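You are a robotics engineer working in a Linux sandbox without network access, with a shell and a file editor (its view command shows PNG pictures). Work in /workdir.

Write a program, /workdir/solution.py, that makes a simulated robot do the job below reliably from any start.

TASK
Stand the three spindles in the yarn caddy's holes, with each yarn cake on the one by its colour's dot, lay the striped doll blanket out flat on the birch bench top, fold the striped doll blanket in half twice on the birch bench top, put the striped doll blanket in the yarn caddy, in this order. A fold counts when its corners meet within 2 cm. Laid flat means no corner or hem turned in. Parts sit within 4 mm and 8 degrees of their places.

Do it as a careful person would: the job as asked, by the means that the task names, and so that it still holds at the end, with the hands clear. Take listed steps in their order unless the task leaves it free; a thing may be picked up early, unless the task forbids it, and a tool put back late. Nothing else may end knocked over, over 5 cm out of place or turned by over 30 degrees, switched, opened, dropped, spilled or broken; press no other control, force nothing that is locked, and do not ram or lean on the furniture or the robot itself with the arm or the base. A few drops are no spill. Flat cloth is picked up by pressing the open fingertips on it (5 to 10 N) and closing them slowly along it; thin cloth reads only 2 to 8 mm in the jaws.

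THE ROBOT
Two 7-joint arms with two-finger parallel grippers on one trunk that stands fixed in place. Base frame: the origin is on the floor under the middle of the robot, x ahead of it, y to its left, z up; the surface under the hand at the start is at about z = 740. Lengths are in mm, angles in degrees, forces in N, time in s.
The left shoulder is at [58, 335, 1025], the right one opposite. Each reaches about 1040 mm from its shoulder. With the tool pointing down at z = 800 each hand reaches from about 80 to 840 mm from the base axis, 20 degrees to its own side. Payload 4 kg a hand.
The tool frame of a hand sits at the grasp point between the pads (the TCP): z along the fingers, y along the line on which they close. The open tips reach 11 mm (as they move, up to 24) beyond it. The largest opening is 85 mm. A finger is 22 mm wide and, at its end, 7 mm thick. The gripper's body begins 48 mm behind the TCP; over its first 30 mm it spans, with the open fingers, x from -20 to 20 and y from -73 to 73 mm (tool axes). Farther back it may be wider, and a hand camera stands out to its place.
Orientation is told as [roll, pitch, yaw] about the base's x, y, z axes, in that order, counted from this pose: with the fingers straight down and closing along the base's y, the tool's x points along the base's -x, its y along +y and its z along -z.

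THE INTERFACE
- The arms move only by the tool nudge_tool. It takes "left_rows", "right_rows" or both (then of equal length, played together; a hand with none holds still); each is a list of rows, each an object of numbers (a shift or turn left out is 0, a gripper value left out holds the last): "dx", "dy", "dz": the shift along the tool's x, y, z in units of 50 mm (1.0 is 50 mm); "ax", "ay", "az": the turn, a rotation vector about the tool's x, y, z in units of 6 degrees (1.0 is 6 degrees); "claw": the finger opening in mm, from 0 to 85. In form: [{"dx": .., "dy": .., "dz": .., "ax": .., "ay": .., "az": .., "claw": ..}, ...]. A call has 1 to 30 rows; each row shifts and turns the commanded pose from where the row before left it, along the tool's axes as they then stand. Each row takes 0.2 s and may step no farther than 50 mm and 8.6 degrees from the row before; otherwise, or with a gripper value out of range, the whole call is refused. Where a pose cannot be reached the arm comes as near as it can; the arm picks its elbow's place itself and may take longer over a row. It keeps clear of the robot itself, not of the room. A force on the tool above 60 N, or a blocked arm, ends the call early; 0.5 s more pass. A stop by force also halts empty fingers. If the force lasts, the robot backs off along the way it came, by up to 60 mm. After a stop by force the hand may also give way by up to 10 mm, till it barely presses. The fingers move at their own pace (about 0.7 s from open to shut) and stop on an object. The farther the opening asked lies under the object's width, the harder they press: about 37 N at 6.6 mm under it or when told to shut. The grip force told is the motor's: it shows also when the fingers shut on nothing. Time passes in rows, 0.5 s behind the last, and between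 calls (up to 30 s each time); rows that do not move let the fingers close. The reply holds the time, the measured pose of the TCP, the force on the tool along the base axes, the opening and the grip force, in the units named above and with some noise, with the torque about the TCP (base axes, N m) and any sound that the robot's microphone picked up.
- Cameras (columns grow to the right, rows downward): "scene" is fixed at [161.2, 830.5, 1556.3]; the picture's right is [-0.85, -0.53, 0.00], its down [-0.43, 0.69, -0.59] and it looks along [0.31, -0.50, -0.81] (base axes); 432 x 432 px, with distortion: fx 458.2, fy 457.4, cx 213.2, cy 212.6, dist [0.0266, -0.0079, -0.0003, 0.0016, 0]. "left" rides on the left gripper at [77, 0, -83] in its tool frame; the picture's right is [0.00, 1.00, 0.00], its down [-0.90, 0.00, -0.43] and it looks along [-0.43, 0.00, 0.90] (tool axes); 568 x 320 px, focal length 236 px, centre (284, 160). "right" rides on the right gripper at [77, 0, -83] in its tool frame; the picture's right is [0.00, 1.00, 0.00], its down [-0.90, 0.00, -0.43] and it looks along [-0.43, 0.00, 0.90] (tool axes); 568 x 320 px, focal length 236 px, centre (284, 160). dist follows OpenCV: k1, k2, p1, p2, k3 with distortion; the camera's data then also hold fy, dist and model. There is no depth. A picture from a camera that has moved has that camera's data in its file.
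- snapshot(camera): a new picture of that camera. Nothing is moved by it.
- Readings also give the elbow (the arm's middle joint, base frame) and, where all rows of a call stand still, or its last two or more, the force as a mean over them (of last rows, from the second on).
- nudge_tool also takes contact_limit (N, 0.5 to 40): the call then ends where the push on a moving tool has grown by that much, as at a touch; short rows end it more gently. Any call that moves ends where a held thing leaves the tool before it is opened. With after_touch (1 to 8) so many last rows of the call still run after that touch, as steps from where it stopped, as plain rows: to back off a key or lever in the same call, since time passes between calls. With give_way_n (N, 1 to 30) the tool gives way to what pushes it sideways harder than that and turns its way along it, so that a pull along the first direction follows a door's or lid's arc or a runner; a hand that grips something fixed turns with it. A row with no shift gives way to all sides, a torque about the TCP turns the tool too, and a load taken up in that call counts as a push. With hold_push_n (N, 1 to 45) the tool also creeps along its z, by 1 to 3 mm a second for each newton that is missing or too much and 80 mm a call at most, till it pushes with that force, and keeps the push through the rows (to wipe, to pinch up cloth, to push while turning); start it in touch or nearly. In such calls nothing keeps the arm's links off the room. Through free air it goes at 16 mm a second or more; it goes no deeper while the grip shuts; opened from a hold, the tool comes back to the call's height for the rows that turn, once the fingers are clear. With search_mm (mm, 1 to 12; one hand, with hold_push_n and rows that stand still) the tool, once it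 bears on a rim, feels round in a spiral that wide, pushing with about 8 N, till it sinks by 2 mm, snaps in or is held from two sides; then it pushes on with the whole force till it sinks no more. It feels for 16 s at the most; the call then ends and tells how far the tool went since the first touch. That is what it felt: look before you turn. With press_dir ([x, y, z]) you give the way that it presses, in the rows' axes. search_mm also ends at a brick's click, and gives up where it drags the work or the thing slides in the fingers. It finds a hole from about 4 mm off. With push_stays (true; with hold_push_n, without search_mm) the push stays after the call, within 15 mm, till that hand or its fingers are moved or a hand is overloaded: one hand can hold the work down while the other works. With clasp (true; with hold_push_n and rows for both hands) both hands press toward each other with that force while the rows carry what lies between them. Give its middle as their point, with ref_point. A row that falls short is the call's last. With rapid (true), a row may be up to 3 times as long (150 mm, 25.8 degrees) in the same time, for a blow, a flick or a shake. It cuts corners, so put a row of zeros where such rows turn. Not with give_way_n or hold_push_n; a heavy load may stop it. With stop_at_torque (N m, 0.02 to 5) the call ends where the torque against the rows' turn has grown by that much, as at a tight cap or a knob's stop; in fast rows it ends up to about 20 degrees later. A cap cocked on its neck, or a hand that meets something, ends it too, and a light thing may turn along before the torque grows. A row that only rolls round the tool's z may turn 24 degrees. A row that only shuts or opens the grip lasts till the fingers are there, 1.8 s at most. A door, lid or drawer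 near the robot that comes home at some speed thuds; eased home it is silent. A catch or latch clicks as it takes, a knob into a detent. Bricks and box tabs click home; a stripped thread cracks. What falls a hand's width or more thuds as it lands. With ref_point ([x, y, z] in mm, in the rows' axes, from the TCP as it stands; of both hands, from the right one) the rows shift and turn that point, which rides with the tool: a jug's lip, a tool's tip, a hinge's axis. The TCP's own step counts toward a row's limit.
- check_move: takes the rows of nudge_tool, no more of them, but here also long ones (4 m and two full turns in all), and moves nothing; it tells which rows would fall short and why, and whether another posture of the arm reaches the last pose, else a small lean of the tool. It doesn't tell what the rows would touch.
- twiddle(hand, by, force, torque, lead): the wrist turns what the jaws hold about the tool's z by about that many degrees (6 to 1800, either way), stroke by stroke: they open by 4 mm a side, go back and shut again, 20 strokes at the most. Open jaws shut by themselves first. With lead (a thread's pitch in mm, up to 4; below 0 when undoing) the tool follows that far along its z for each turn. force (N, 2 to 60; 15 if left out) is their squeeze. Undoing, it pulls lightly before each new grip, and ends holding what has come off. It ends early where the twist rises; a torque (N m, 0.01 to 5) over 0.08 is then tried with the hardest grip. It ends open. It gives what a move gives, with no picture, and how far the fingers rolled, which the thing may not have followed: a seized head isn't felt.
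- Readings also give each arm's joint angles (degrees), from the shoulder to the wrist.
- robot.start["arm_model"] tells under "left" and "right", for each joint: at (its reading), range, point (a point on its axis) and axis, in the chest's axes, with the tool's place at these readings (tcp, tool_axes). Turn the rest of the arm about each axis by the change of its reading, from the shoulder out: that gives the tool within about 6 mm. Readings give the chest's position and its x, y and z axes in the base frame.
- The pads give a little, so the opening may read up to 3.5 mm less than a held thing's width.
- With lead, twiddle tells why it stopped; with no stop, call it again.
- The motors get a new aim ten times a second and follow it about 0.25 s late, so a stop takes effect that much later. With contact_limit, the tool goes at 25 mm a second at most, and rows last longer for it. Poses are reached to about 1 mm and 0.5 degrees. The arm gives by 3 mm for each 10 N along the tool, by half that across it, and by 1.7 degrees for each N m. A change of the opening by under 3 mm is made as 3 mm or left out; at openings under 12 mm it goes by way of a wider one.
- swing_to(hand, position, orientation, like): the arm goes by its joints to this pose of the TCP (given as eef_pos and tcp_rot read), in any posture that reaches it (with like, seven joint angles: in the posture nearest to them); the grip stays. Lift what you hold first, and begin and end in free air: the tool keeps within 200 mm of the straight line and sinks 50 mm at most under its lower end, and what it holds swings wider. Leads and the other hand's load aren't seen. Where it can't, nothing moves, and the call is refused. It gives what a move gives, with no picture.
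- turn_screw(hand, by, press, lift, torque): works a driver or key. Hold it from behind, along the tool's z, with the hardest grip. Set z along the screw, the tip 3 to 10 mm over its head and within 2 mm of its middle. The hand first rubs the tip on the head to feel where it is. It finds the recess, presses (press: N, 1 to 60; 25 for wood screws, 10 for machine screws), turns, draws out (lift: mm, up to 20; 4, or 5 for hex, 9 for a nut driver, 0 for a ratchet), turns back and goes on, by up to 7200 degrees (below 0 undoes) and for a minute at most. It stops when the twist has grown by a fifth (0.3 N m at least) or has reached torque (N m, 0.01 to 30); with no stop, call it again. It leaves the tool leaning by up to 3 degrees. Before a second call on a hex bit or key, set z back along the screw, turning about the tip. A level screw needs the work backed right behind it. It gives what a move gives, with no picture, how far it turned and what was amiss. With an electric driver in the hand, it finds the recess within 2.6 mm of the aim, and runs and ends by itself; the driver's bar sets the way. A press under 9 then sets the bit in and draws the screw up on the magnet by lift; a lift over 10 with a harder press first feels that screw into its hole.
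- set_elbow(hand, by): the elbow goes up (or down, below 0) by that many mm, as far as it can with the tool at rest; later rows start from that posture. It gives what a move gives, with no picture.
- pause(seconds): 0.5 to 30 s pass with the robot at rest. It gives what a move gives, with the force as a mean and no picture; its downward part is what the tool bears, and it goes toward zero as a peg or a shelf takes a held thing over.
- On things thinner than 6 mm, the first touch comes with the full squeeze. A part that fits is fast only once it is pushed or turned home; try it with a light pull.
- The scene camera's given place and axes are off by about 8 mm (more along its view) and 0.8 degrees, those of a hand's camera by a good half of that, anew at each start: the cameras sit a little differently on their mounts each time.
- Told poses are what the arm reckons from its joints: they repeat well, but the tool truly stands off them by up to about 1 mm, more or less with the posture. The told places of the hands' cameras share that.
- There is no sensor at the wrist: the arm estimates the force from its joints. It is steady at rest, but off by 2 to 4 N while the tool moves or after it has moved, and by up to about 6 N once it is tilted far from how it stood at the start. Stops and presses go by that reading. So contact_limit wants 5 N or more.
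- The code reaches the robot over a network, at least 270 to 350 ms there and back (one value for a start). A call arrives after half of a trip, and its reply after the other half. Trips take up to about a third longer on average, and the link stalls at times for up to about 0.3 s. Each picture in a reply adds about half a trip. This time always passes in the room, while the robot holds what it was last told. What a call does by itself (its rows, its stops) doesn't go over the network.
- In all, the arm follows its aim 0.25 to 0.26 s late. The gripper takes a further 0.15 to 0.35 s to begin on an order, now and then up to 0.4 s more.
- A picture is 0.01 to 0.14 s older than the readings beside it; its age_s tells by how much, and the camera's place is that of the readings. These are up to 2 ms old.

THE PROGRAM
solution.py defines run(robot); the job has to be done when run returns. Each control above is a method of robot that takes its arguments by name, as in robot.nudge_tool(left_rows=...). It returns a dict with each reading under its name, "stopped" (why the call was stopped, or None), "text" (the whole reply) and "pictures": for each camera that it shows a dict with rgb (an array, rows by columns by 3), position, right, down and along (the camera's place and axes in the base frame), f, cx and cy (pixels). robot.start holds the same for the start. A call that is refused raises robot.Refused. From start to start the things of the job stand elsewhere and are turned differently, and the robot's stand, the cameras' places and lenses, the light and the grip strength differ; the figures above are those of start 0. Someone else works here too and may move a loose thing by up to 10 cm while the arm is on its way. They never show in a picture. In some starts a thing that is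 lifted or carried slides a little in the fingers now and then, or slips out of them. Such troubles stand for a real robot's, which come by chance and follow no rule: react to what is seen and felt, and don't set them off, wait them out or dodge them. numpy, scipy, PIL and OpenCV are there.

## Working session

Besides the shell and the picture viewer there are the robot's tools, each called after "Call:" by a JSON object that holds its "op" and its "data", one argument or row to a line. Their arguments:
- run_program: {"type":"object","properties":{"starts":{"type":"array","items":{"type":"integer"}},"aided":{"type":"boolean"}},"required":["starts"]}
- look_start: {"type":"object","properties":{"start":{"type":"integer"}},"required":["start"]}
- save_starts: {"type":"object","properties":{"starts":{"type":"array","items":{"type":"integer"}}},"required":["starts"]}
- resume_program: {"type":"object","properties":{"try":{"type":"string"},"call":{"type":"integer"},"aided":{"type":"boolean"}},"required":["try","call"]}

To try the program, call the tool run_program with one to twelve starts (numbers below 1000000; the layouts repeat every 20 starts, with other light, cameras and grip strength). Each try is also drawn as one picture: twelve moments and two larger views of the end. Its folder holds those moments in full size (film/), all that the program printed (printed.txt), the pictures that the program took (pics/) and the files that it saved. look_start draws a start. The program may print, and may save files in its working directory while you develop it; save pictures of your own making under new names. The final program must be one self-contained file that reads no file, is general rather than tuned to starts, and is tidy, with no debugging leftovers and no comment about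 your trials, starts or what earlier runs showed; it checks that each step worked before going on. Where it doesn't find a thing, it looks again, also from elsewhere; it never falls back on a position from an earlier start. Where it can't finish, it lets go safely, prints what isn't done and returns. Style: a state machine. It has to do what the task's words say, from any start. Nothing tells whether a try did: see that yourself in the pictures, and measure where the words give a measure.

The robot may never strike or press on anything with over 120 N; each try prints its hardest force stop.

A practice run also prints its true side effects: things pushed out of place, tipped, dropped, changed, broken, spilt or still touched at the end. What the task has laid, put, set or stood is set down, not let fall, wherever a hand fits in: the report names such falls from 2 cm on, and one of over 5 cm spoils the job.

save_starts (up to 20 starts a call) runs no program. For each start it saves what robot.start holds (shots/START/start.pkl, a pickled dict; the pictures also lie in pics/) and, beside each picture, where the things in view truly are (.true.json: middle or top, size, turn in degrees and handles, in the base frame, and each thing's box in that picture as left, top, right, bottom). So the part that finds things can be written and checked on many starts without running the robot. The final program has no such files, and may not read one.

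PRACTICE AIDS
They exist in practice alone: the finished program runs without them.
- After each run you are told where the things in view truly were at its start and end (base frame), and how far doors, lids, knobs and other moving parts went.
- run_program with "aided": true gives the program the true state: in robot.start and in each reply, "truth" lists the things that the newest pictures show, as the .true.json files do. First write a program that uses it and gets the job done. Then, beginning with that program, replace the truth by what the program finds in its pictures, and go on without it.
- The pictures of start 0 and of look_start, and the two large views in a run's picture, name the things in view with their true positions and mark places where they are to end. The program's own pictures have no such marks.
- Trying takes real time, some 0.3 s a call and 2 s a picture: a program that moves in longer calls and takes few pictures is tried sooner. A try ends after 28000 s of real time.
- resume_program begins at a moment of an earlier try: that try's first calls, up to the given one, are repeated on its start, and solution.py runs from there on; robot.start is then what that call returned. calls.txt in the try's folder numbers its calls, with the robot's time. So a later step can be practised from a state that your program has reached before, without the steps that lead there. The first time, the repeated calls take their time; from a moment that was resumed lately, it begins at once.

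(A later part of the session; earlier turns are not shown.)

```bash
cd /workdir; wc -l src/*.py; cat src/f_blanket.py
```

```text
  363 src/a_core.py
  270 src/b_view.py
  134 src/c_parts.py
  341 src/d_caddy.py
  132 src/e_cloth.py
  336 src/f_blanket.py
   37 src/g_job.py
   47 src/z_dev.py
 1660 total
# ---------------------------------------------------------------- spreading, folding and stowing the blanket

FAR_HEM = 665.0            # both hands reach the whole blanket when its far hem lies here
BLANKET_SEARCH = ((450, 80), (450, -150), (480, 300), (650, 100), (450, 550))
FOLD_SHIFT = 9.0           # the inner layer needs less cloth round the second crease, so it is laid aside by this
PACKET_WIDTH, PACKET_THICKNESS, PACKET_BITE = 142.0, 12.0, 46.0
HEMS_BEFORE_MIDDLE, STOW_OPENING = 68.0, 40.0
MOST_LEAN = 28.0
CARRY_HEIGHT = 1010.0
GRAZING = (18, 14, 11, 8, 5.5, 3, 0)  # heights at which to try for the top layer alone
# Ways of the fingertips as (distance, height over the ground), the distance counted from where the edge is to end.
LAY_WAY = ((280, 235), (350, 345), (346, 326), (310, 290), (262, 210), (180, 115), (87, 37), (27, 21))
FIRST_FOLD_WAY = ((297, 56), (247, 116), (172, 141), (107, 121), (66, 71), (53, 41), (51, 24))
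SECOND_FOLD_WAY = ((233, 46), (193, 86), (138, 106), (88, 91), (56, 56), (45, 26))
SECOND_FLICK = 0
# Ways of the inner fingertip with the folded blanket, the distance counted inward from its hems.
LIFT_WAY = ((51, 45), (86, 105), (155, 180))
STOW_WAY = ((124, 165), (114, 119), (50, 45), (20, 26), (35, 4))
LEAVE_WAY = ((5, 29), (5, 110))


class Nip:
    """How a hand takes an edge of cloth: one fingertip pins it, a bite inside the edge, and the other sweeps it up.

    The side is 1 where the hand's camera is to the left of the outward direction, else -1.  On thick cloth the
    hand leans outward, so that the outer fingertip still reaches the ground.
    """

    def __init__(self, hand, edge, outward, side, bite=34.0, thickness=0.0, tilt=0.0, ground=BENCH):
        self.hand, self.edge, self.outward, self.side = hand, np.array(edge, float), unit(outward), side
        self.bite, self.thickness, self.tilt, self.ground = bite, thickness, tilt, ground
        self.heading = bearing(outward) + 90 * side
        self.widest, self.press = (bite + 10, -1) if thickness else (bite + 8, 1)

    def pose(self, inward, height, opening=5.0):
        """The pose with the inner fingertip so far inside the edge, and the outer one so high over the ground."""
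        lean = min(math.asin(min(1, self.thickness / (opening + 6.5))), math.radians(MOST_LEAN))
        place = at(self.edge - inward * self.outward, self.ground + height + (opening + 6.5) * math.sin(lean))
        inner_tip = np.array([0, -self.side * opening / 2, tip_reach(opening)])
        return holding(inner_tip, place, self.heading, self.tilt, self.side * math.degrees(lean))

    def ready(self, height):
        return self.pose(self.bite, height, self.widest)

    def carrying(self, tips, heading):
        """The pose with the shut fingertips at a place."""
        return holding(tip_reach(0) * UP, tips, heading, self.tilt)

    def along(self, way):
        return [self.pose(inward, height, self.thickness) for inward, height in way]

    def closing(self, height):
        return [np.r_[self.pose(self.bite, self.press + height, opening), opening if opening > 8 else 0]
                for opening in np.r_[np.arange(self.widest - 4, 11, -4), 6]]


class BlanketWork:
    """The states that spread the blanket, fold it twice and lay it in the caddy's tray."""

    def __init__(self, body, eyes, caddy_work):
        self.body, self.eyes, self.caddy_work = body, eyes, caddy_work
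        self.shape, self.stowed = CRUMPLED, False
        self.place = np.array(BLANKET_SEARCH[0], float)
        self.stripes = self.corners = None
        self.spreads = self.hem_spreads = 0
        self.way_down = {}

    def undone(self):
        return [step for step, done in (('lay the blanket out flat', self.shape >= FLAT),
                                        ('fold it in half twice', self.shape == QUARTERED),
                                        ('put it in the caddy', self.stowed)) if not done]

    def start(self):
        return self.survey

    def look(self, place, distance=500):
        self.body.park('right')
        target = at(place - [distance / 14, 0], BENCH)
        view = self.eyes.look_at('left', target, distance, -bearing(place - self.body.chain['left'].base))
        return Stripes(view, place, BENCH + 6, self.caddy_work.caddy.top_gear())

    def survey(self):
        """Find the blanket, see how it lies and choose what comes next."""
        for place in (self.place, *np.array(BLANKET_SEARCH, float)):
            stripes = self.look(place)
            if stripes.found:
                break
        else:
            raise Setback('the blanket does not show')
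        if not stripes.whole or norm(stripes.centre() - place) > 70:
            stripes = self.look(stripes.centre(), 540)
        if not stripes.found:
            raise Setback('the blanket does not show')
        self.stripes, self.place = stripes, stripes.centre()
        log('survey', self.place, stripes.whole, [len(hem) for hem in stripes.hems()]); corners()  #DBG
        caddy = self.caddy_work.caddy
        if caddy.beyond(stripes.points).min() < 0:
            self.stowed = (self.shape == QUARTERED and caddy.in_tray(stripes.points).mean() > 0.995
                           and stripes.corners(STOWED, TRAY_FLOOR) is not None)
            log('STOWED', self.stowed, caddy.in_tray(stripes.points).mean(), caddy.own(stripes.points).min(0), caddy.own(stripes.points).max(0))  #DBG
            if self.stowed:
                return None
            self.shape = CRUMPLED
            return self.spread
        for shape in range(min(self.shape + 1, QUARTERED), CRUMPLED, -1):
            self.corners = stripes.corners(shape)
            if self.corners is not None:
                log('SHAPE', shape, self.corners.reshape(4, 2).round().astype(int).tolist())  #DBG
                self.shape, self.hem_spreads = shape, 0
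                return {FLAT: self.fold_once, HALVED: self.fold_twice, QUARTERED: self.stow}[shape]
        self.shape = CRUMPLED
        return self.spread

    # ---- holding cloth

    def can_carry(self, nips, ways):
        """Whether the hands can take the cloth by these nips and go on along these ways."""
        points = self.caddy_work.obstacles()
        return (all(hand_clearance(nip.ready(0), nip.widest, points) > 3 for nip in nips) and self.body.can_follow(
            {nip.hand: [nip.ready(100), nip.ready(0), *ways[nip.hand]] for nip in nips}))

    def pinch(self, nips, heights=(0,)):
        """Take edges of the cloth, at the first of some heights where the fingers catch it.

        The hand nearer to the robot goes first, since it lies under the other's arm.
        """
        body, nips = self.body, sorted(nips, key=lambda nip: nip.edge[0] + 60 * (nip.hand == 'right'))
        if nips[0].hand == 'right':
            body.park('left')
        for nip in nips:
            body.travel(nip.hand, nip.ready(100), opening=nip.widest)
            body.raise_elbow(nip.hand, 8 if len(nips) > 1 else 60)
        if self.stripes.has_moved(self.eyes.look(nips[-1].hand)):
            raise Setback('the blanket has been moved')
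        body.go_both({nip.hand: [nip.ready(25 + 2 * heights[0])] for nip in nips})
        for height in heights:
            if body.move({nip.hand: [nip.ready(nip.press + height)] for nip in nips}, pace=5,
                         contact_limit=10 if height else 22):
                for nip in nips:
                    nip.ground += max(0, body.aim[nip.hand][2] - nip.ready(2 + height)[2])
            self.way_down.update({nip.hand: [body.aim[nip.hand]] for nip in nips})
            body.go_both({nip.hand: nip.closing(height) for nip in nips})
            body.grip(0, *(nip.hand for nip in nips))
            log('   pinch', height, [(nip.hand, body.opening(nip.hand)) for nip in nips])  #DBG
            nips = [nip for nip in nips if body.opening(nip.hand) < 2.2]
            if not nips:
                return
            body.grip(nips[0].widest, *(nip.hand for nip in nips))
        raise Setback('the fingers have missed the cloth')

    def release(self, opening, aside):
        """Open the hands, shift them aside while they do, and lift them."""
        body, hands = self.body, list(self.way_down)
        self.way_down = {}
        body.move({hand: [np.r_[shifted(body.aim[hand], at(aside * share, 0)), opening * share]
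                          for share in (0.25, 0.5, 0.75, 1, 1, 1)] for hand in hands})
        body.move({hand: [shifted(body.aim[hand], 80 * UP)] for hand in hands})

    def let_go(self):
        """Put down what the hands still hold, and take them away, the farther one first."""
        body = self.body
        if self.way_down:
            if body.move(self.way_down, pace=25):
                body.move({hand: [at_height(body.aim[hand], BENCH + 60)] for hand in self.way_down}, contact_limit=8)
            self.release(50, np.zeros(2))
        for hand in sorted(HANDS, key=lambda hand: -body.aim[hand][0]):
            with contextlib.suppress(Setback):
                body.park(hand)
        return self.survey

    # ---- spreading

    def lane(self):
        """How far to the left the flat blanket keeps best clear of the other things."""
        points = np.vstack([self.stripes.clutter(), self.caddy_work.caddy.solid()[:, :2]])
        beside = points[abs(points[:, 0] - FAR_HEM + BLANKET_LENGTH / 2) < BLANKET_LENGTH / 2 + 45, 1]
        lanes = np.arange(-80, 181, 5.0)
        room = np.min(abs(beside - lanes[:, None]) - BLANKET_WIDTH / 2, axis=1, initial=45)
        lane = lanes[np.argmax(room - 0.1 * abs(lanes - np.clip(self.place[1], 50, 120)))]
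        log('   lane', lane, room.max())  #DBG
        return lane

    def hem_holds(self):
        """Ways to take a hem with both hands: the nips, the length of hem between them, and whether it turns over."""
        floor_at = self.caddy_work.caddy.floor_at
        for hem in self.stripes.hems():
            inset = int(np.clip((len(hem) - 140) / 2, 20, 37))
            order = HANDS if hem[0, 1] > hem[-1, 1] else HANDS[::-1]
            for sides, hands in itertools.product(((-1, 1), (1, 1), (-1, -1), (1, -1)), (order, order[::-1])):
                nips = [Nip(hand, hem[index], -left_of(hem[index + 16] - hem[index - 16]), side, tilt=lean * side,
                            ground=floor_at(hem[index]))
                        for hand, index, side, lean in zip(hands, (inset, len(hem) - 1 - inset), sides, (6, -6))]
                yield nips, len(hem) - 1 - 2 * inset, hands[0] == 'left'

    def tip_holds(self):
        """Ways to take the blanket by one tip and turn it over, to bring a hidden hem to light."""
        for tip, outward in self.stripes.tips(self.place + 25 * toward(137 * self.spreads)):
            for hand, side in itertools.product(HANDS, (1, -1)):
                yield [Nip(hand, tip, outward, side, ground=self.caddy_work.caddy.floor_at(tip))], 0, True

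    @staticmethod
    def ways_to_spread(nips, span, over, end, course):
        """The hands' ways up from their nips, together round to a course, and along it to where the edge is to end."""
        middles = [at(end - back * toward(course), BENCH + height * (1 if span else 1.2)) for back, height in LAY_WAY]
        starts = [nip.pose(nip.bite, 90)[:3] for nip in nips]
        middle, ways = np.mean(starts, 0), {}
        for nip, start in zip(nips, starts):
            spoke, aside = start - middle, course + (90 if nip.hand == 'left' else -90)
            heading = course + 180 * over + 90 * nip.side
            swing = wrap(aside - bearing(spoke)) if span else 0
            turn = swing + wrap(heading - nip.heading - swing)
            ways[nip.hand] = []
            for share in (0, 0.25, 0.5, 0.75):
                out = (norm(spoke) + share * (span / 2 - norm(spoke))) * toward(bearing(spoke) + share * swing)
                ways[nip.hand].append(pose(middle + share * (middles[0] - middle) + at(out, 0),
                                           nip.heading + share * turn, nip.tilt))
            ways[nip.hand] += [nip.carrying(place + at(span / 2 * toward(aside), 0), heading) for place in middles]
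        return ways

    def spread(self):
        """Lift the blanket till it hangs free and draw it out over the bench.

        By a hem it is drawn away from the robot; by a tip to the left, so that its hems then lie well for both hands.
        """
        lane = self.lane()
        for nips, span, over in itertools.chain(self.hem_holds() if self.hem_spreads < 4 else (), self.tip_holds()):
            end, course = (np.array([FAR_HEM, lane]), 0) if span else (np.array([440, lane + 160]), 90)
            ways = self.ways_to_spread(nips, span, over, end, course)
            if self.can_carry(nips, ways):
                break
        else:
            raise Setback('the blanket is out of reach')
        log('   hold', [(nip.hand, nip.edge, round(nip.heading)) for nip in nips], span)  #DBG
        layered = self.spreads > 0 and self.stripes.cloth.sum() < 0.7 * BLANKET_LENGTH * BLANKET_WIDTH
        self.spreads += 1
        self.hem_spreads = self.hem_spreads + 1 if span else 0
        self.pinch(nips, GRAZING if layered else (0,))
        self.way_down = {hand: way[-4:] for hand, way in ways.items()}
        self.body.go_both({hand: way[:-6] for hand, way in ways.items()}, pace=25)
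        self.body.go_both({hand: way[-6:] for hand, way in ways.items()}, pace=25)
        self.release(56, 30 * toward(course))
        self.place = end - BLANKET_LENGTH / 2 * toward(course)
        return self.survey

    # ---- folding

    def fold(self, nips, ends, way, flick):
        """Carry edges over to where they are to end.  Returns False where that is out of reach."""
        ways = {nip.hand: [nip.carrying(at(end + back * unit(nip.edge - end), BENCH + height), nip.heading)
                           for back, height in way] for nip, end in zip(nips, ends)}
        if not self.can_carry(nips, ways):
            return False
        self.pinch(nips)
        self.way_down = {nip.hand: [ways[nip.hand][2], ways[nip.hand][0], nip.pose(27, 21)] for nip in nips}
        self.body.go_both(ways, pace=25)
        self.release(60, flick * unit(ends[0] - nips[0].edge))
        return True

    def fold_once(self):
        """Lay the far hem on the near one."""
        near, far = (pair[np.argsort(-pair[:, 1])] for pair in self.corners[np.argsort(self.corners[..., 0].sum(1))])
        leftward = unit(far[0] - far[1])
        insets = np.array([-14 * leftward, 14 * leftward])
        nips = [Nip(hand, edge, -left_of(leftward), 1) for hand, edge in zip(HANDS, far + insets)]
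        if leftward[1] < 0.8 or not self.fold(nips, near + insets - FOLD_SHIFT * leftward, FIRST_FOLD_WAY, 25):
            return self.spread
        self.place = (3 * near + far).mean(0) / 4
        return self.survey

    def fold_twice(self):
        """Seen from the hems, lay the left half on the right one."""
        inward = unit(self.corners[1].sum(0) - self.corners[0].sum(0))
        right, left = np.argsort(self.corners.sum(0) @ left_of(inward))
        leftward = unit(self.corners[1, left] - self.corners[1, right])
        near, far = self.corners[:, left] + [14 * inward, -14 * inward] - FOLD_SHIFT / 2 * leftward
        nips = [Nip('right', near, leftward, 1, tilt=-10), Nip('left', far, leftward, -1, tilt=-6)]
        ends = [nip.edge - BLANKET_WIDTH * leftward for nip in nips]
        if not self.fold(nips, ends, SECOND_FOLD_WAY, SECOND_FLICK):
            return self.spread
        self.place = (near + far) / 2 - 0.75 * BLANKET_WIDTH * leftward
        return self.survey

    # ---- stowing

    @staticmethod
    def packet_nip(corner, inward, side, ground):
        """The nip on the hems of the folded blanket, given the corner where they all meet."""
        return Nip('left', corner + 64 * left_of(inward), -inward, side, PACKET_BITE, PACKET_THICKNESS, ground=ground)

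    def ways_to_stow(self, take):
        """Nips at which the blanket can be set down in the tray, each with its worth."""
        chain, caddy, points = self.body.chain['left'], self.caddy_work.caddy, self.caddy_work.obstacles()
        lift = take.along(LIFT_WAY)
        if not self.can_carry([take], {'left': lift}):
            return
        for quarter, aside in itertools.product(range(4), (0, -25, 25)):
            inward = toward(caddy.angle + 90 * quarter)
            corner = caddy.point(0, TRAY_MIDDLE) - HEMS_BEFORE_MIDDLE * inward + (aside - PACKET_WIDTH / 2) * left_of(inward)
            put = self.packet_nip(corner, inward, take.side, TRAY_FLOOR)
            way = put.along(STOW_WAY)
            room = hand_clearance(way[-1], STOW_OPENING, points)
            ease = min(map(chain.ease, (at_height(way[0], CARRY_HEIGHT), *way[::2]))) if room > 2 else 0
            if ease > 4:
                turn = abs(wrap(chain.twist(way[0])) - wrap(chain.twist(lift[-1])))
                yield min(ease, 18) + min(room, 10) - turn / 20 - abs(aside) / 5, put

    def stow(self):
        """Take the folded blanket by its hems and lay it in the tray."""
        body = self.body
        self.caddy_work.locate()
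        inward = unit(self.corners[1].sum(0) - self.corners[0].sum(0))
        corner = min(self.corners[0], key=lambda corner: corner @ left_of(inward))
        takes = [self.packet_nip(corner, inward, side, BENCH) for side in (1, -1)]
        plans = [(worth, take, put) for take in takes for worth, put in self.ways_to_stow(take)]
        if not plans:
            return self.spread
        worth, take, put = max(plans, key=lambda plan: plan[0])
        log('   stow plan %.0f' % worth, take.side, round(wrap(bearing(-put.outward) - self.caddy_work.caddy.angle)), self.caddy_work.caddy.own(put.edge))  #DBG
        self.pinch([take])
        corners('pinched')  #DBG
        self.way_down = {'left': take.along(STOW_WAY)}
        body.go('left', *take.along(LIFT_WAY), pace=25)
        way = put.along(STOW_WAY)
        body.travel('left', way[0], CARRY_HEIGHT, pace=25)
        self.eyes.look('left'); corners('carried')  #DBG
        if body.opening('left') < PACKET_THICKNESS - 4:
            raise Setback('the blanket has slipped')
        self.way_down = {'left': way[1:]}
        self.place = self.caddy_work.caddy.point(0, TRAY_MIDDLE)
        body.go('left', *way[1:], pace=25)
        self.way_down = {}
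        body.grip(STOW_OPENING, 'left')
        body.go('left', *[np.r_[stop, 50] for stop in put.along(LEAVE_WAY)], pace=25)
        return self.survey
```

```bash
cd /workdir; cat src/e_cloth.py src/g_job.py
```

```text
# ---------------------------------------------------------------- the blanket in pictures

BLANKET_LENGTH, BLANKET_WIDTH, STRIPE = 337.0, 275.0, 37.5
CRUMPLED, FLAT, HALVED, QUARTERED, STOWED = range(5)
# For each shape: the height of its rim, its least and greatest size across and along the stripes, its blue
# stripes, and how much of a corner may be rounded off.
SHAPES = {FLAT: (3.0, (328, 346), (267, 284), 2, 7.0),
          HALVED: (9.0, (158, 180), (268, 292), 1, 14.0),
          QUARTERED: (16.0, (158, 186), (128, 160), 1, 22.0),
          STOWED: (16.0, (150, 186), (120, 160), 1, 25.0)}


def grown(mask, cells):
    return cv2.distanceTransform((~mask).astype(np.uint8), cv2.DIST_L2, 5) <= cells


def blobs(mask, least):
    """The connected parts of a mask that have some least number of cells, largest first."""
    _, labels, stats, _ = cv2.connectedComponentsWithStats(mask.astype(np.uint8))
    sizes = stats[1:, cv2.CC_STAT_AREA]
    return [labels == index + 1 for index in np.argsort(-sizes) if sizes[index] >= least]


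class Stripes:
    """The blanket as a view shows it on a level: its pink and blue stripes, and the cloth that they span.

    Colours within the outline of some other thing, given as points on it, are left out.
    """

    def __init__(self, view, middle, level, other):
        self.view, self.middle, self.level, self.other = view, middle, level, other
        self.plan = plan = Plan(view, middle, level, 380)
        red, green, blue = np.moveaxis(cv2.GaussianBlur(plan.log, (0, 0), 1), -1, 0)
        allowed = plan.seen.astype(np.uint8)
        outline = view.on_level(view.pixels(other), level)[:, :2] - plan.points[0, 0]
        cv2.fillConvexPoly(allowed, cv2.convexHull(outline[:, ::-1].astype(np.int32)), 0)
        glare = cv2.dilate(plan.rgb, np.ones((5, 5)))
        rosy = red - 2 * green + blue > np.interp(glare[..., 0], [235, 253], [0.42, 0.12])
        bluish = blue - red > np.interp(glare[..., 2], [235, 253], [0.42, 0.2])
        pink, blue = (sum(blobs(mask & (allowed > 0), 120), np.zeros_like(rosy))
                      for mask in (ndimage.binary_closing(rosy & (red > blue - 0.15), iterations=2), bluish & ~rosy))
        parts = blobs(~grown(~grown(pink | blue, 32), 30), 4000)
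        self.cloth = next((part for part in parts if (part & pink).sum() > 800), np.zeros_like(pink))
        self.pink, self.blue = pink & self.cloth, blue & self.cloth
        self.found = bool(self.cloth.any())
        self.whole = self.found and bool(plan.seen[grown(self.cloth, 6)].all())
        self.points = plan.points[self.pink | self.blue]

    def centre(self):
        return (self.points.min(0) + self.points.max(0)) / 2

    def covers(self, mask, points):
        return self.plan.read(mask.astype(np.uint8), points) > 0.5

    def has_moved(self, view):
        """Whether a newer view shows the stripes elsewhere, as far as both views see the same ground."""
        now = Stripes(view, self.middle, self.level, self.other)
        both = self.plan.seen & now.plan.seen
        old, new = ((stripes.pink | stripes.blue) & both for stripes in (self, now))
        strays = (old & ~grown(new, 14)).sum() + (new & ~grown(old, 14)).sum()
        log('   moved?', old.sum(), new.sum(), strays)  #DBG
        return strays > 400 + 0.3 * old.sum()

    def corners(self, shape, ground=BENCH):
        """The corners [end][side], if the blanket lies in this shape.  A folded one has its hems at end 0."""
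        height, across_range, along_range, blue_stripes, rounding = SHAPES[shape]
        seen = Stripes(self.view, self.middle, ground + height, self.other)
        stripes = blobs(seen.blue, 1500)
        if not seen.whole or len(stripes) != blue_stripes:
            return None
        along = np.linalg.eigh(np.cov(seen.plan.points[stripes[0]].T))[1][:, 1]
        axes = np.array([left_of(along), along])
        across = seen.points @ axes[0]
        if np.median(seen.plan.points[stripes[0]] @ axes[0]) < (across.min() + across.max()) / 2:
            axes[0] *= -1
        own = seen.points @ axes.T
        corners, cut = np.zeros((2, 2, 2)), []
        for end, side in itertools.product((0, 1), repeat=2):
            outward = own * [2 * end - 1, 2 * side - 1]
            near = outward[np.linalg.norm(outward - outward[outward.sum(1).argmax()], axis=1) < 42]
            corner = np.percentile(near, 99, axis=0)
            cut.append(np.linalg.norm(near - corner, axis=1).min())
            corners[end, side] = corner * [2 * end - 1, 2 * side - 1] @ axes
        acrosses = np.r_[np.linalg.norm(corners[0] - corners[1], axis=1), np.ptp(own[:, 0])]
        alongs = np.r_[np.linalg.norm(corners[:, 0] - corners[:, 1], axis=1), np.ptp(own[:, 1])]
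        filled = min(stripe.sum() for stripe in stripes) / (STRIPE * alongs[-1])
        log('   shape', shape, 'across', acrosses, 'along', alongs, 'cut', np.array(cut), 'filled %.2f' % filled)  #DBG
        self.rough = corners  #DBG
        fits = all(low <= size <= high for sizes, (low, high) in ((acrosses, across_range), (alongs, along_range))
                   for size in sizes)
        return corners if fits and max(cut) < rounding and filled > 0.7 else None

    def hems(self):
        """Stretches of pink hem with bare ground beside them, best first; the cloth lies to their left."""
        stretches = []
        for stripe in blobs(self.pink, 1200):
            cells = cv2.findContours(stripe.astype(np.uint8), cv2.RETR_EXTERNAL, cv2.CHAIN_APPROX_NONE)[0][0][:, 0]
            line = ndimage.gaussian_filter1d(self.plan.points[cells[:, 1], cells[:, 0]], 3, axis=0, mode='wrap')
            way = np.r_[0, np.cumsum(np.linalg.norm(np.diff(line, axis=0), axis=1))]
            line = np.stack([np.interp(np.arange(way[-1]), way, axis) for axis in line.T], 1)
            ahead, behind = (np.arctan2(*(sign * (np.roll(line, -sign * 14, 0) - line)).T[::-1]) for sign in (1, -1))
            bend = wrap(np.degrees(ahead - behind))
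            sharp = (bend > 52) & (bend == ndimage.maximum_filter1d(bend, 21, mode='wrap'))
            inward = np.c_[-np.sin(ahead) - np.sin(behind), np.cos(ahead) + np.cos(behind)] / 2
            free = ndimage.median_filter(~self.covers(self.cloth, line - 14 * inward), 15, mode='wrap') & ~sharp
            hemlike = self.covers(self.pink, line + 23 * inward) & ~self.covers(self.pink, line + 58 * inward)
            order = np.roll(np.arange(len(line)), -free.argmin())
            for run, in ndimage.find_objects(ndimage.label(free[order])[0]):
                good = np.flatnonzero(hemlike[order[run]])
                if len(good) > 120 and np.ptp(good) > 175:
                    picked = order[run][good[0]:good[-1]]
                    open_behind = self.covers(self.blue, (line + 2.5 * STRIPE * inward)[picked]).mean()
                    stretches.append((len(picked) * (1 + open_behind), line[picked]))
        return [line for _, line in sorted(stretches, key=lambda stretch: -stretch[0])]

    def tips(self, middle):
        """The pink places that stand out farthest from a point, each with the direction in which it points."""
        pink, cloth = self.plan.points[self.pink], self.plan.points[self.cloth]
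        while len(pink):
            tip = pink[np.linalg.norm(pink - middle, axis=1).argmax()]
            yield tip, tip - cloth[np.linalg.norm(cloth - tip, axis=1) < 60].mean(0)
            pink = pink[np.linalg.norm(pink - tip, axis=1) > 70]

    def clutter(self):
        """Points where something lies on the bench, told by its having a warmer hue than the wood."""
        plan = Plan(self.view, self.middle, BENCH, 520, 4)
        warmth = cv2.blur(plan.log[..., 0] - plan.log[..., 2], (3, 3))
        plain = plan.seen & (plan.rgb.max(-1) < 245) & ~self.covers(grown(self.cloth, 8), plan.points)
        odd = plain & (warmth > np.median(warmth[plain]) + 0.3)
        return plan.points[sum(blobs(odd, 60), np.zeros_like(odd))]


# ---------------------------------------------------------------- the job

MOST_STATES = 70


def carry_out(work):
    """The state machine: each state returns the next, or None once the work is done.  Returns whether it is."""
    state = work.start
    for _ in range(MOST_STATES):
        log('STATE', getattr(state, 'func', state).__name__)  #DBG
        try:
            state = state()
        except Setback as setback:
            log('SETBACK', setback)  #DBG
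            print(f'Setback: {setback}')
            state = work.let_go
        if state is None:
            return True
    with contextlib.suppress(Setback):
        work.let_go()
    return False


def run(robot):
    body = Body(robot)
    eyes = Eyes(body)
    caddy_work = CaddyWork(body, eyes)
    blanket_work = BlanketWork(body, eyes, caddy_work)
    # The caddy comes once more at the end, to see that its parts are still in place.
    for work in (caddy_work, blanket_work, caddy_work):
        if not carry_out(work):
            break
    for hand in HANDS:
        with contextlib.suppress(Setback):
            body.park(hand)
    undone = caddy_work.undone() + blanket_work.undone()
    print(f'Not done: {"; ".join(undone)}.' if undone else 'The job is done.')
```

```bash
cd /workdir; cat src/a_core.py
```

```text
"""Set up the yarn caddy, then spread, fold and stow the doll blanket.

Lengths are in mm and angles in degrees, in the robot's base frame.  A pose is
[x, y, z, heading, tilt, roll]: the heading is the side on which the hand's camera
sits, the tilt swings the fingers from straight down toward the heading, and the
roll swings them to the left of it.
"""
import contextlib
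import functools
import itertools
import math

import cv2
import numpy as np
from scipy import ndimage
from scipy.optimize import least_squares
from scipy.spatial.transform import Rotation

HANDS = ('left', 'right')
BENCH = 740.0
SHORT = 'out of reach'
UP = np.array([0.0, 0.0, 1.0])
FINGERS_DOWN = np.diag([1.0, -1.0, -1.0])
TOLD_ZERO = np.diag([-1.0, 1.0, -1.0])
WRIST_BEHIND_TCP = 310.0
WALL_MARGIN = 85.0
CAMERA_PLACE = np.array([77.0, 0.0, -83.0])
CAMERA_AXES = np.array([[0.0, 1.0, 0.0], [-0.9026, 0.0, -0.4305], [-0.4305, 0.0, 0.9026]]).T
# A hand as a set of balls: place in the tool's frame, and radius.
HAND_BALLS = np.array([(0, 0, -260, 46), (0, 0, -210, 46), (0, 0, -160, 46), (50, 0, -142, 36), (-8, 0, -105, 46),
                       (72, 0, -95, 28), (0, 45, -60, 25), (0, -45, -60, 25), (0, 0, -55, 28), (0, 0, 0, 20)], float)


class Setback(Exception):
    """A step has not worked; the job looks again and goes on from what it finds."""


# ---------------------------------------------------------------- geometry

def norm(vector):
    return float(np.linalg.norm(vector))


def unit(vector):
    return np.asarray(vector, float) / norm(vector)


def toward(angle):
    return np.array([math.cos(math.radians(angle)), math.sin(math.radians(angle))])


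def bearing(vector):
    return math.degrees(math.atan2(vector[1], vector[0]))


def left_of(vector):
    return np.array([-vector[1], vector[0]])


def wrap(angle):
    return (angle + 180.0) % 360.0 - 180.0


def at(point, z):
    return np.array([point[0], point[1], z], float)


def pose(place, heading, tilt=0.0, roll=0.0):
    return np.array([*place, heading, tilt, roll], float)


def shifted(old, by):
    return old + np.r_[by, 0.0, 0.0, 0.0]


def at_height(old, z):
    return np.r_[old[:2], z, old[3:]]


def axes_of(tool):
    return Rotation.from_euler('ZXY', [tool[3], tool[5], -tool[4]], degrees=True).as_matrix() @ FINGERS_DOWN


def pose_from(place, axes):
    heading, roll, tilt = Rotation.from_matrix(axes @ FINGERS_DOWN).as_euler('ZXY', degrees=True)
    return pose(place, heading, -tilt, roll)


def holding(offset, place, heading, tilt=0.0, roll=0.0):
    """The pose that brings a point, given in the tool's frame, to a place."""
    turned = pose(place, heading, tilt, roll)
    return shifted(turned, -axes_of(turned) @ offset)


def tip_reach(opening):
    """How far the fingertips stand beyond the TCP."""
    return float(np.interp(opening, [0, 20, 40, 50, 60, 70, 85], [24, 23.7, 22, 20.5, 18.5, 16, 11]))


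def gap_to_segment(points, start, end):
    along = end - start
    share = np.clip((points - start) @ along / max(along @ along, 1e-9), 0, 1)
    return np.linalg.norm(points - start - share[..., None] * along, axis=-1)


def hand_clearance(tool, opening, points):
    """The least distance from the hand, taken as a set of boxes, to some points; below zero where it covers one."""
    inner, tip = opening / 2, tip_reach(opening)
    boxes = np.array([(-11, 11, inner, inner + 9, tip - 38, tip),          # pads
                      (-17, 17, inner, inner + 34, tip - 65, tip - 38),    # knuckles
                      (-20, 20, 0, 68, -85, -42),                          # links
                      (-53, 40, 0, 30, -125, -75),                         # palm
                      (40, 98, 0, 18, -115, -74),                          # camera
                      (-42, 82, 0, 46, -170, -115),
                      (-46, 46, 0, 46, -330, -170)], float)                # wrist
    local = (points - tool[:3]) @ axes_of(tool)
    local[:, 1] = abs(local[:, 1])
    outside = np.maximum(boxes[:, None, 0::2] - local, local - boxes[:, None, 1::2])
    return float((np.linalg.norm(np.maximum(outside, 0), axis=-1) + np.minimum(outside.max(-1), 0)).min())


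# ---------------------------------------------------------------- the arms

class Chain:
    """Kinematics of one arm, from the model that the robot tells."""

    def __init__(self, model, chest):
        self.at = np.array(model['at'], float)
        self.low, self.high = np.array(model['range'], float).T
        self.point = np.array(model['point'], float) + chest
        self.axis = np.array([unit(axis) for axis in model['axis']])
        self.cross = [np.cross(np.eye(3), axis) for axis in self.axis]
        self.tcp = np.array(model['tcp'], float) + chest
        self.tool = np.array(model['tool_axes'], float).T
        self.base = self.point[0, :2]
        self.wall = math.inf

    def forward(self, joints):
        turn, shift = np.eye(3), np.zeros(3)
        points, axes = [], []
        for point, axis, cross, angle in zip(self.point, self.axis, self.cross, np.radians(joints - self.at)):
            points.append(turn @ point + shift)
            axes.append(turn @ axis)
            own = np.eye(3) + math.sin(angle) * cross + (1 - math.cos(angle)) * cross @ cross
            shift = shift + turn @ (point - own @ point)
            turn = turn @ own
        return turn @ self.tcp + shift, turn @ self.tool, np.array(points), np.array(axes)

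    def wrist(self, tool):
        """Where the wrist stands, seen from above and from the arm's base."""
        return (tool[:3] - WRIST_BEHIND_TCP * axes_of(tool)[:, 2])[:2] - self.base

    def twist(self, tool):
        """The heading counted from straight outward; the last joint ends near half a turn."""
        return tool[3] - bearing(self.wrist(tool))

    def off_wall(self, tool):
        """What hand and wrist have to spare toward the wall on the left."""
        return self.wall - WALL_MARGIN - max(tool[1], self.base[1] + self.wrist(tool)[1])

    def solve(self, tool):
        """Joint angles for a pose, with the elbow high and clear of the limits; None if there are none."""
        wanted = axes_of(tool)
        mirror = math.copysign(1, self.base[1])
        joints = np.array([-mirror * bearing(self.wrist(tool)), 25, 0, 95, 0, 60, -mirror * wrap(self.twist(tool))])
        joints = np.clip(joints, self.low + 10, self.high - 10)
        for count in range(40):
            place, now, points, axes = self.forward(joints)
            error = np.r_[(tool[:3] - place) / 300, Rotation.from_matrix(wanted @ now.T).as_rotvec()]
            jacobian = np.vstack([np.cross(axes, place - points).T / 300, axes.T])
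            inverse = jacobian.T @ np.linalg.inv(jacobian @ jacobian.T + 1e-3 * np.eye(6))
            step = inverse @ error
            if count < 32:
                wish = 0.6 * (np.maximum(self.low + 15 - joints, 0) - np.maximum(joints - self.high + 15, 0))
                wish[2] -= 0.5 * joints[2]
                step += (np.eye(7) - inverse @ jacobian) @ np.radians(wish)
            step *= min(1, 0.5 / (np.abs(step).max() + 1e-9))
            joints = np.clip(joints + np.degrees(step), self.low, self.high)
            if np.abs(step).max() < 5e-3 and np.abs(error).max() < 3e-3:
                break
        return joints if np.abs(error).max() < 5e-3 else None

    def ease(self, tool):
        """Degrees to spare at the tightest joint; below zero where the pose is out of reach."""
        joints = self.solve(tool) if self.off_wall(tool) > 0 else None
        if joints is None:
            return -30.0
        spare = np.minimum(joints - self.low, self.high - joints)
        spare[3] = min(spare[3], joints[3] - 15)
        spare[5] = min(spare[5], joints[5] - 5)
        return float(min(spare.min(), 40 - abs(joints[2]) / 2))

    def balls(self, tool):
        """The arm in a pose that it reaches, as a set of balls: place and radius."""
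        points = self.forward(self.solve(tool))[2]
        links = np.vstack([np.linspace(points[1], points[3], 9), np.linspace(points[3], points[5], 8)])
        return np.vstack([np.c_[links, np.full(len(links), 52.0)],
                          np.c_[tool[:3] + HAND_BALLS[:, :3] @ axes_of(tool).T, HAND_BALLS[:, 3]]])


class Body:
    """Moves the hands by absolute poses and keeps the newest reading."""

    def __init__(self, robot):
        self.robot = robot
        self.reading = robot.start
        chest = np.array(robot.start['chest position'], float)
        self.chain = {hand: Chain(robot.start['arm_model'][hand], chest) for hand in HANDS}
        self.aim = {hand: self.unwound(hand, self.measured(hand)) for hand in HANDS}

    def told(self, hand, name):
        return np.array(self.reading[f'{hand}_{name}'], float)

    def opening(self, hand):
        return float(self.told(hand, 'opening'))

    def measured(self, hand):
        axes = Rotation.from_euler('xyz', self.told(hand, 'tcp_rot'), degrees=True).as_matrix() @ TOLD_ZERO
        return pose_from(self.told(hand, 'eef_pos'), axes)

    def unwound(self, hand, tool):
        """The same pose, its heading counted so that the wrist need not pass its end."""
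        twist = self.chain[hand].twist(tool)
        return tool + np.array([0, 0, 0, wrap(twist) - twist, 0, 0])

    def follow(self, hand):
        """Take the measured pose as the commanded one."""
        now = self.measured(hand)
        now[3] = self.aim[hand][3] + wrap(now[3] - self.aim[hand][3])
        self.aim[hand] = now

    def move(self, ways, pace=40.0, **options):
        """Lead hands through lists of poses, each with an opening as its seventh number if that changes.

        Returns why the robot stopped early, or None.
        """
        rows = {hand: [] for hand in ways}
        for stops in zip(*ways.values()):
            legs = {}
            for hand, stop in zip(ways, stops):
                legs[hand] = np.array(stop[:6]) - self.aim[hand]
                legs[hand][3] = wrap(legs[hand][3])
            count = max(1, *(math.ceil(max(norm(leg[:3]) / pace, abs(leg[3:]).sum() / 8.4)) for leg in legs.values()))
            for (hand, leg), stop in zip(legs.items(), stops):
                for _ in range(count):
                    rows[hand].append(row_between(self.aim[hand], self.aim[hand] + leg / count, *stop[6:]))
                    self.aim[hand] = self.aim[hand] + leg / count
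        stopped = None
        for first in range(0, len(rows[hand]), 30):
            self.reading = self.robot.nudge_tool(**{f'{hand}_rows': rows[hand][first:first + 30] for hand in ways},
                                                 **options)
            stopped = self.reading['stopped'] or (SHORT if SHORT in self.reading['text'] else None)
            if stopped:
                for hand in ways:
                    self.follow(hand)
                break
        return stopped

    def can_follow(self, ways):
        """Whether the hands can go through lists of poses together, clear of their joints' ends and of each other."""
        for hand, way in ways.items():
            twists = np.array([self.chain[hand].twist(stop) for stop in way])
            twists = wrap(twists[0]) + np.r_[0, np.cumsum(wrap(np.diff(twists)))]
            if abs(twists).max() > 168 or any(self.chain[hand].ease(stop) < 4 for stop in way):
                return False
        for stops in zip(*ways.values()) if len(ways) > 1 else ():
            one, other = (self.chain[hand].balls(stop) for hand, stop in zip(ways, stops))
            if (np.linalg.norm(one[:, None, :3] - other[:, :3], axis=-1) - one[:, 3:] - other[:, 3]).min() < 15:
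                return False
        return True

    def go(self, hand, *stops, **options):
        """Move one hand through free air."""
        self.go_both({hand: stops}, **options)

    def go_both(self, ways, **options):
        stopped = self.move(ways, **options)
        if stopped:
            raise Setback(f'a move ended early: {stopped}')

    def grip(self, opening, *hands):
        self.move({hand: [np.r_[self.aim[hand], opening]] for hand in hands})

    def route(self, hand, goal, height):
        """A way up to a height, round the arm's base and the wrist's end, and down to the goal."""
        chain, start = self.chain[hand], self.aim[hand]
        twists = chain.twist(start), wrap(chain.twist(goal))
        turn = twists[1] - twists[0]
        if abs(twists[1]) > 172 and abs(turn) > 180:
            turn = wrap(turn)
        ends = [np.array([norm(chain.wrist(tool)), bearing(chain.wrist(tool)), max(tool[2], height), *tool[4:6]])
                for tool in (start, goal)]
        count = max(1, math.ceil(max(norm(goal[:2] - start[:2]) / 80, abs(turn) / 15, abs(goal[4] - start[4]) / 15)))
        way = [at_height(start, height)] if start[2] < height else []
        for share in np.linspace(0, 1, count + 1)[1:]:
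            radius, side, z, tilt, roll = ends[0] + share * (ends[1] - ends[0])
            tool = pose([0, 0, z], side + twists[0] + share * turn, tilt, roll)
            tool[:2] = chain.base + radius * toward(side) + WRIST_BEHIND_TCP * axes_of(tool)[:2, 2]
            tool[1] += min(0, chain.off_wall(tool))
            way.append(tool)
        return way + ([goal[:6]] if goal[2] < height else [])

    def travel(self, hand, goal, height=900.0, opening=None, pace=40.0):
        """Cross the bench at a height; where the arm gets stuck on the way, it goes by its joints instead."""
        way = self.route(hand, goal, height)
        stopped = self.move({hand: way if opening is None else [np.r_[stop, opening] for stop in way]}, pace)
        if stopped == SHORT:
            self.move({hand: [at_height(self.aim[hand], max(self.aim[hand][2], height + 60))]})
            self.swing(hand, at_height(goal, max(goal[2], height + 60)))
            self.go(hand, goal)
        elif stopped:
            raise Setback(f'a move ended early: {stopped}')
        self.raise_elbow(hand)

    def swing(self, hand, goal):
        joints = self.chain[hand].solve(goal)
        if joints is None:
            raise Setback('a pose is out of reach')
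        turn = Rotation.from_matrix(axes_of(goal) @ TOLD_ZERO).as_euler('xyz', degrees=True)
        try:
            self.reading = self.robot.swing_to(hand=hand, position=goal[:3].tolist(), orientation=turn.tolist(),
                                               like=joints.tolist())
        except self.robot.Refused as refusal:
            raise Setback(f'the arm finds no way: {refusal}')
        self.aim[hand] = self.unwound(hand, self.measured(hand) if self.reading['stopped'] else goal)

    def raise_elbow(self, hand, play=60.0):
        """Bring an elbow that has drifted aside back up."""
        joints = self.chain[hand].solve(self.aim[hand])
        if joints is not None:
            rise = self.chain[hand].forward(joints)[2][3, 2] - self.told(hand, 'elbow')[2]
            if rise > play:
                self.reading = self.robot.set_elbow(hand=hand, by=float(rise + 10))

    def park(self, hand):
        """Bring a hand up in front of its own arm's base, out of the other's way."""
        place = at(self.chain[hand].base + [270, 0], 1080)
        if norm(self.aim[hand][:3] - place) > 20:
            self.travel(hand, pose(place, 0), opening=85)

    def rise(self, hand, by):
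        self.move({hand: [shifted(self.aim[hand], by * UP)]})

    def feel_in(self, hand, direction):
        """Press what is held on a rim and feel round till it sinks."""
        press = (direction @ axes_of(self.aim[hand])).tolist()
        self.reading = self.robot.nudge_tool(**{f'{hand}_rows': [{}] * 5}, hold_push_n=10, search_mm=5, press_dir=press)
        self.follow(hand)

    def settle(self, hand, goal):
        """Take out what the arm has missed of a pose."""
        self.follow(hand)
        self.go(hand, goal)


def row_between(start, end, opening=None):
    axes = axes_of(start)
    shift = axes.T @ (end[:3] - start[:3]) / 50
    turn = Rotation.from_matrix(axes.T @ axes_of(end)).as_rotvec(degrees=True) / 6
    row = dict(zip(('dx', 'dy', 'dz', 'ax', 'ay', 'az'), np.r_[shift, turn].tolist()))
    return row if opening is None else dict(row, claw=float(opening))
```

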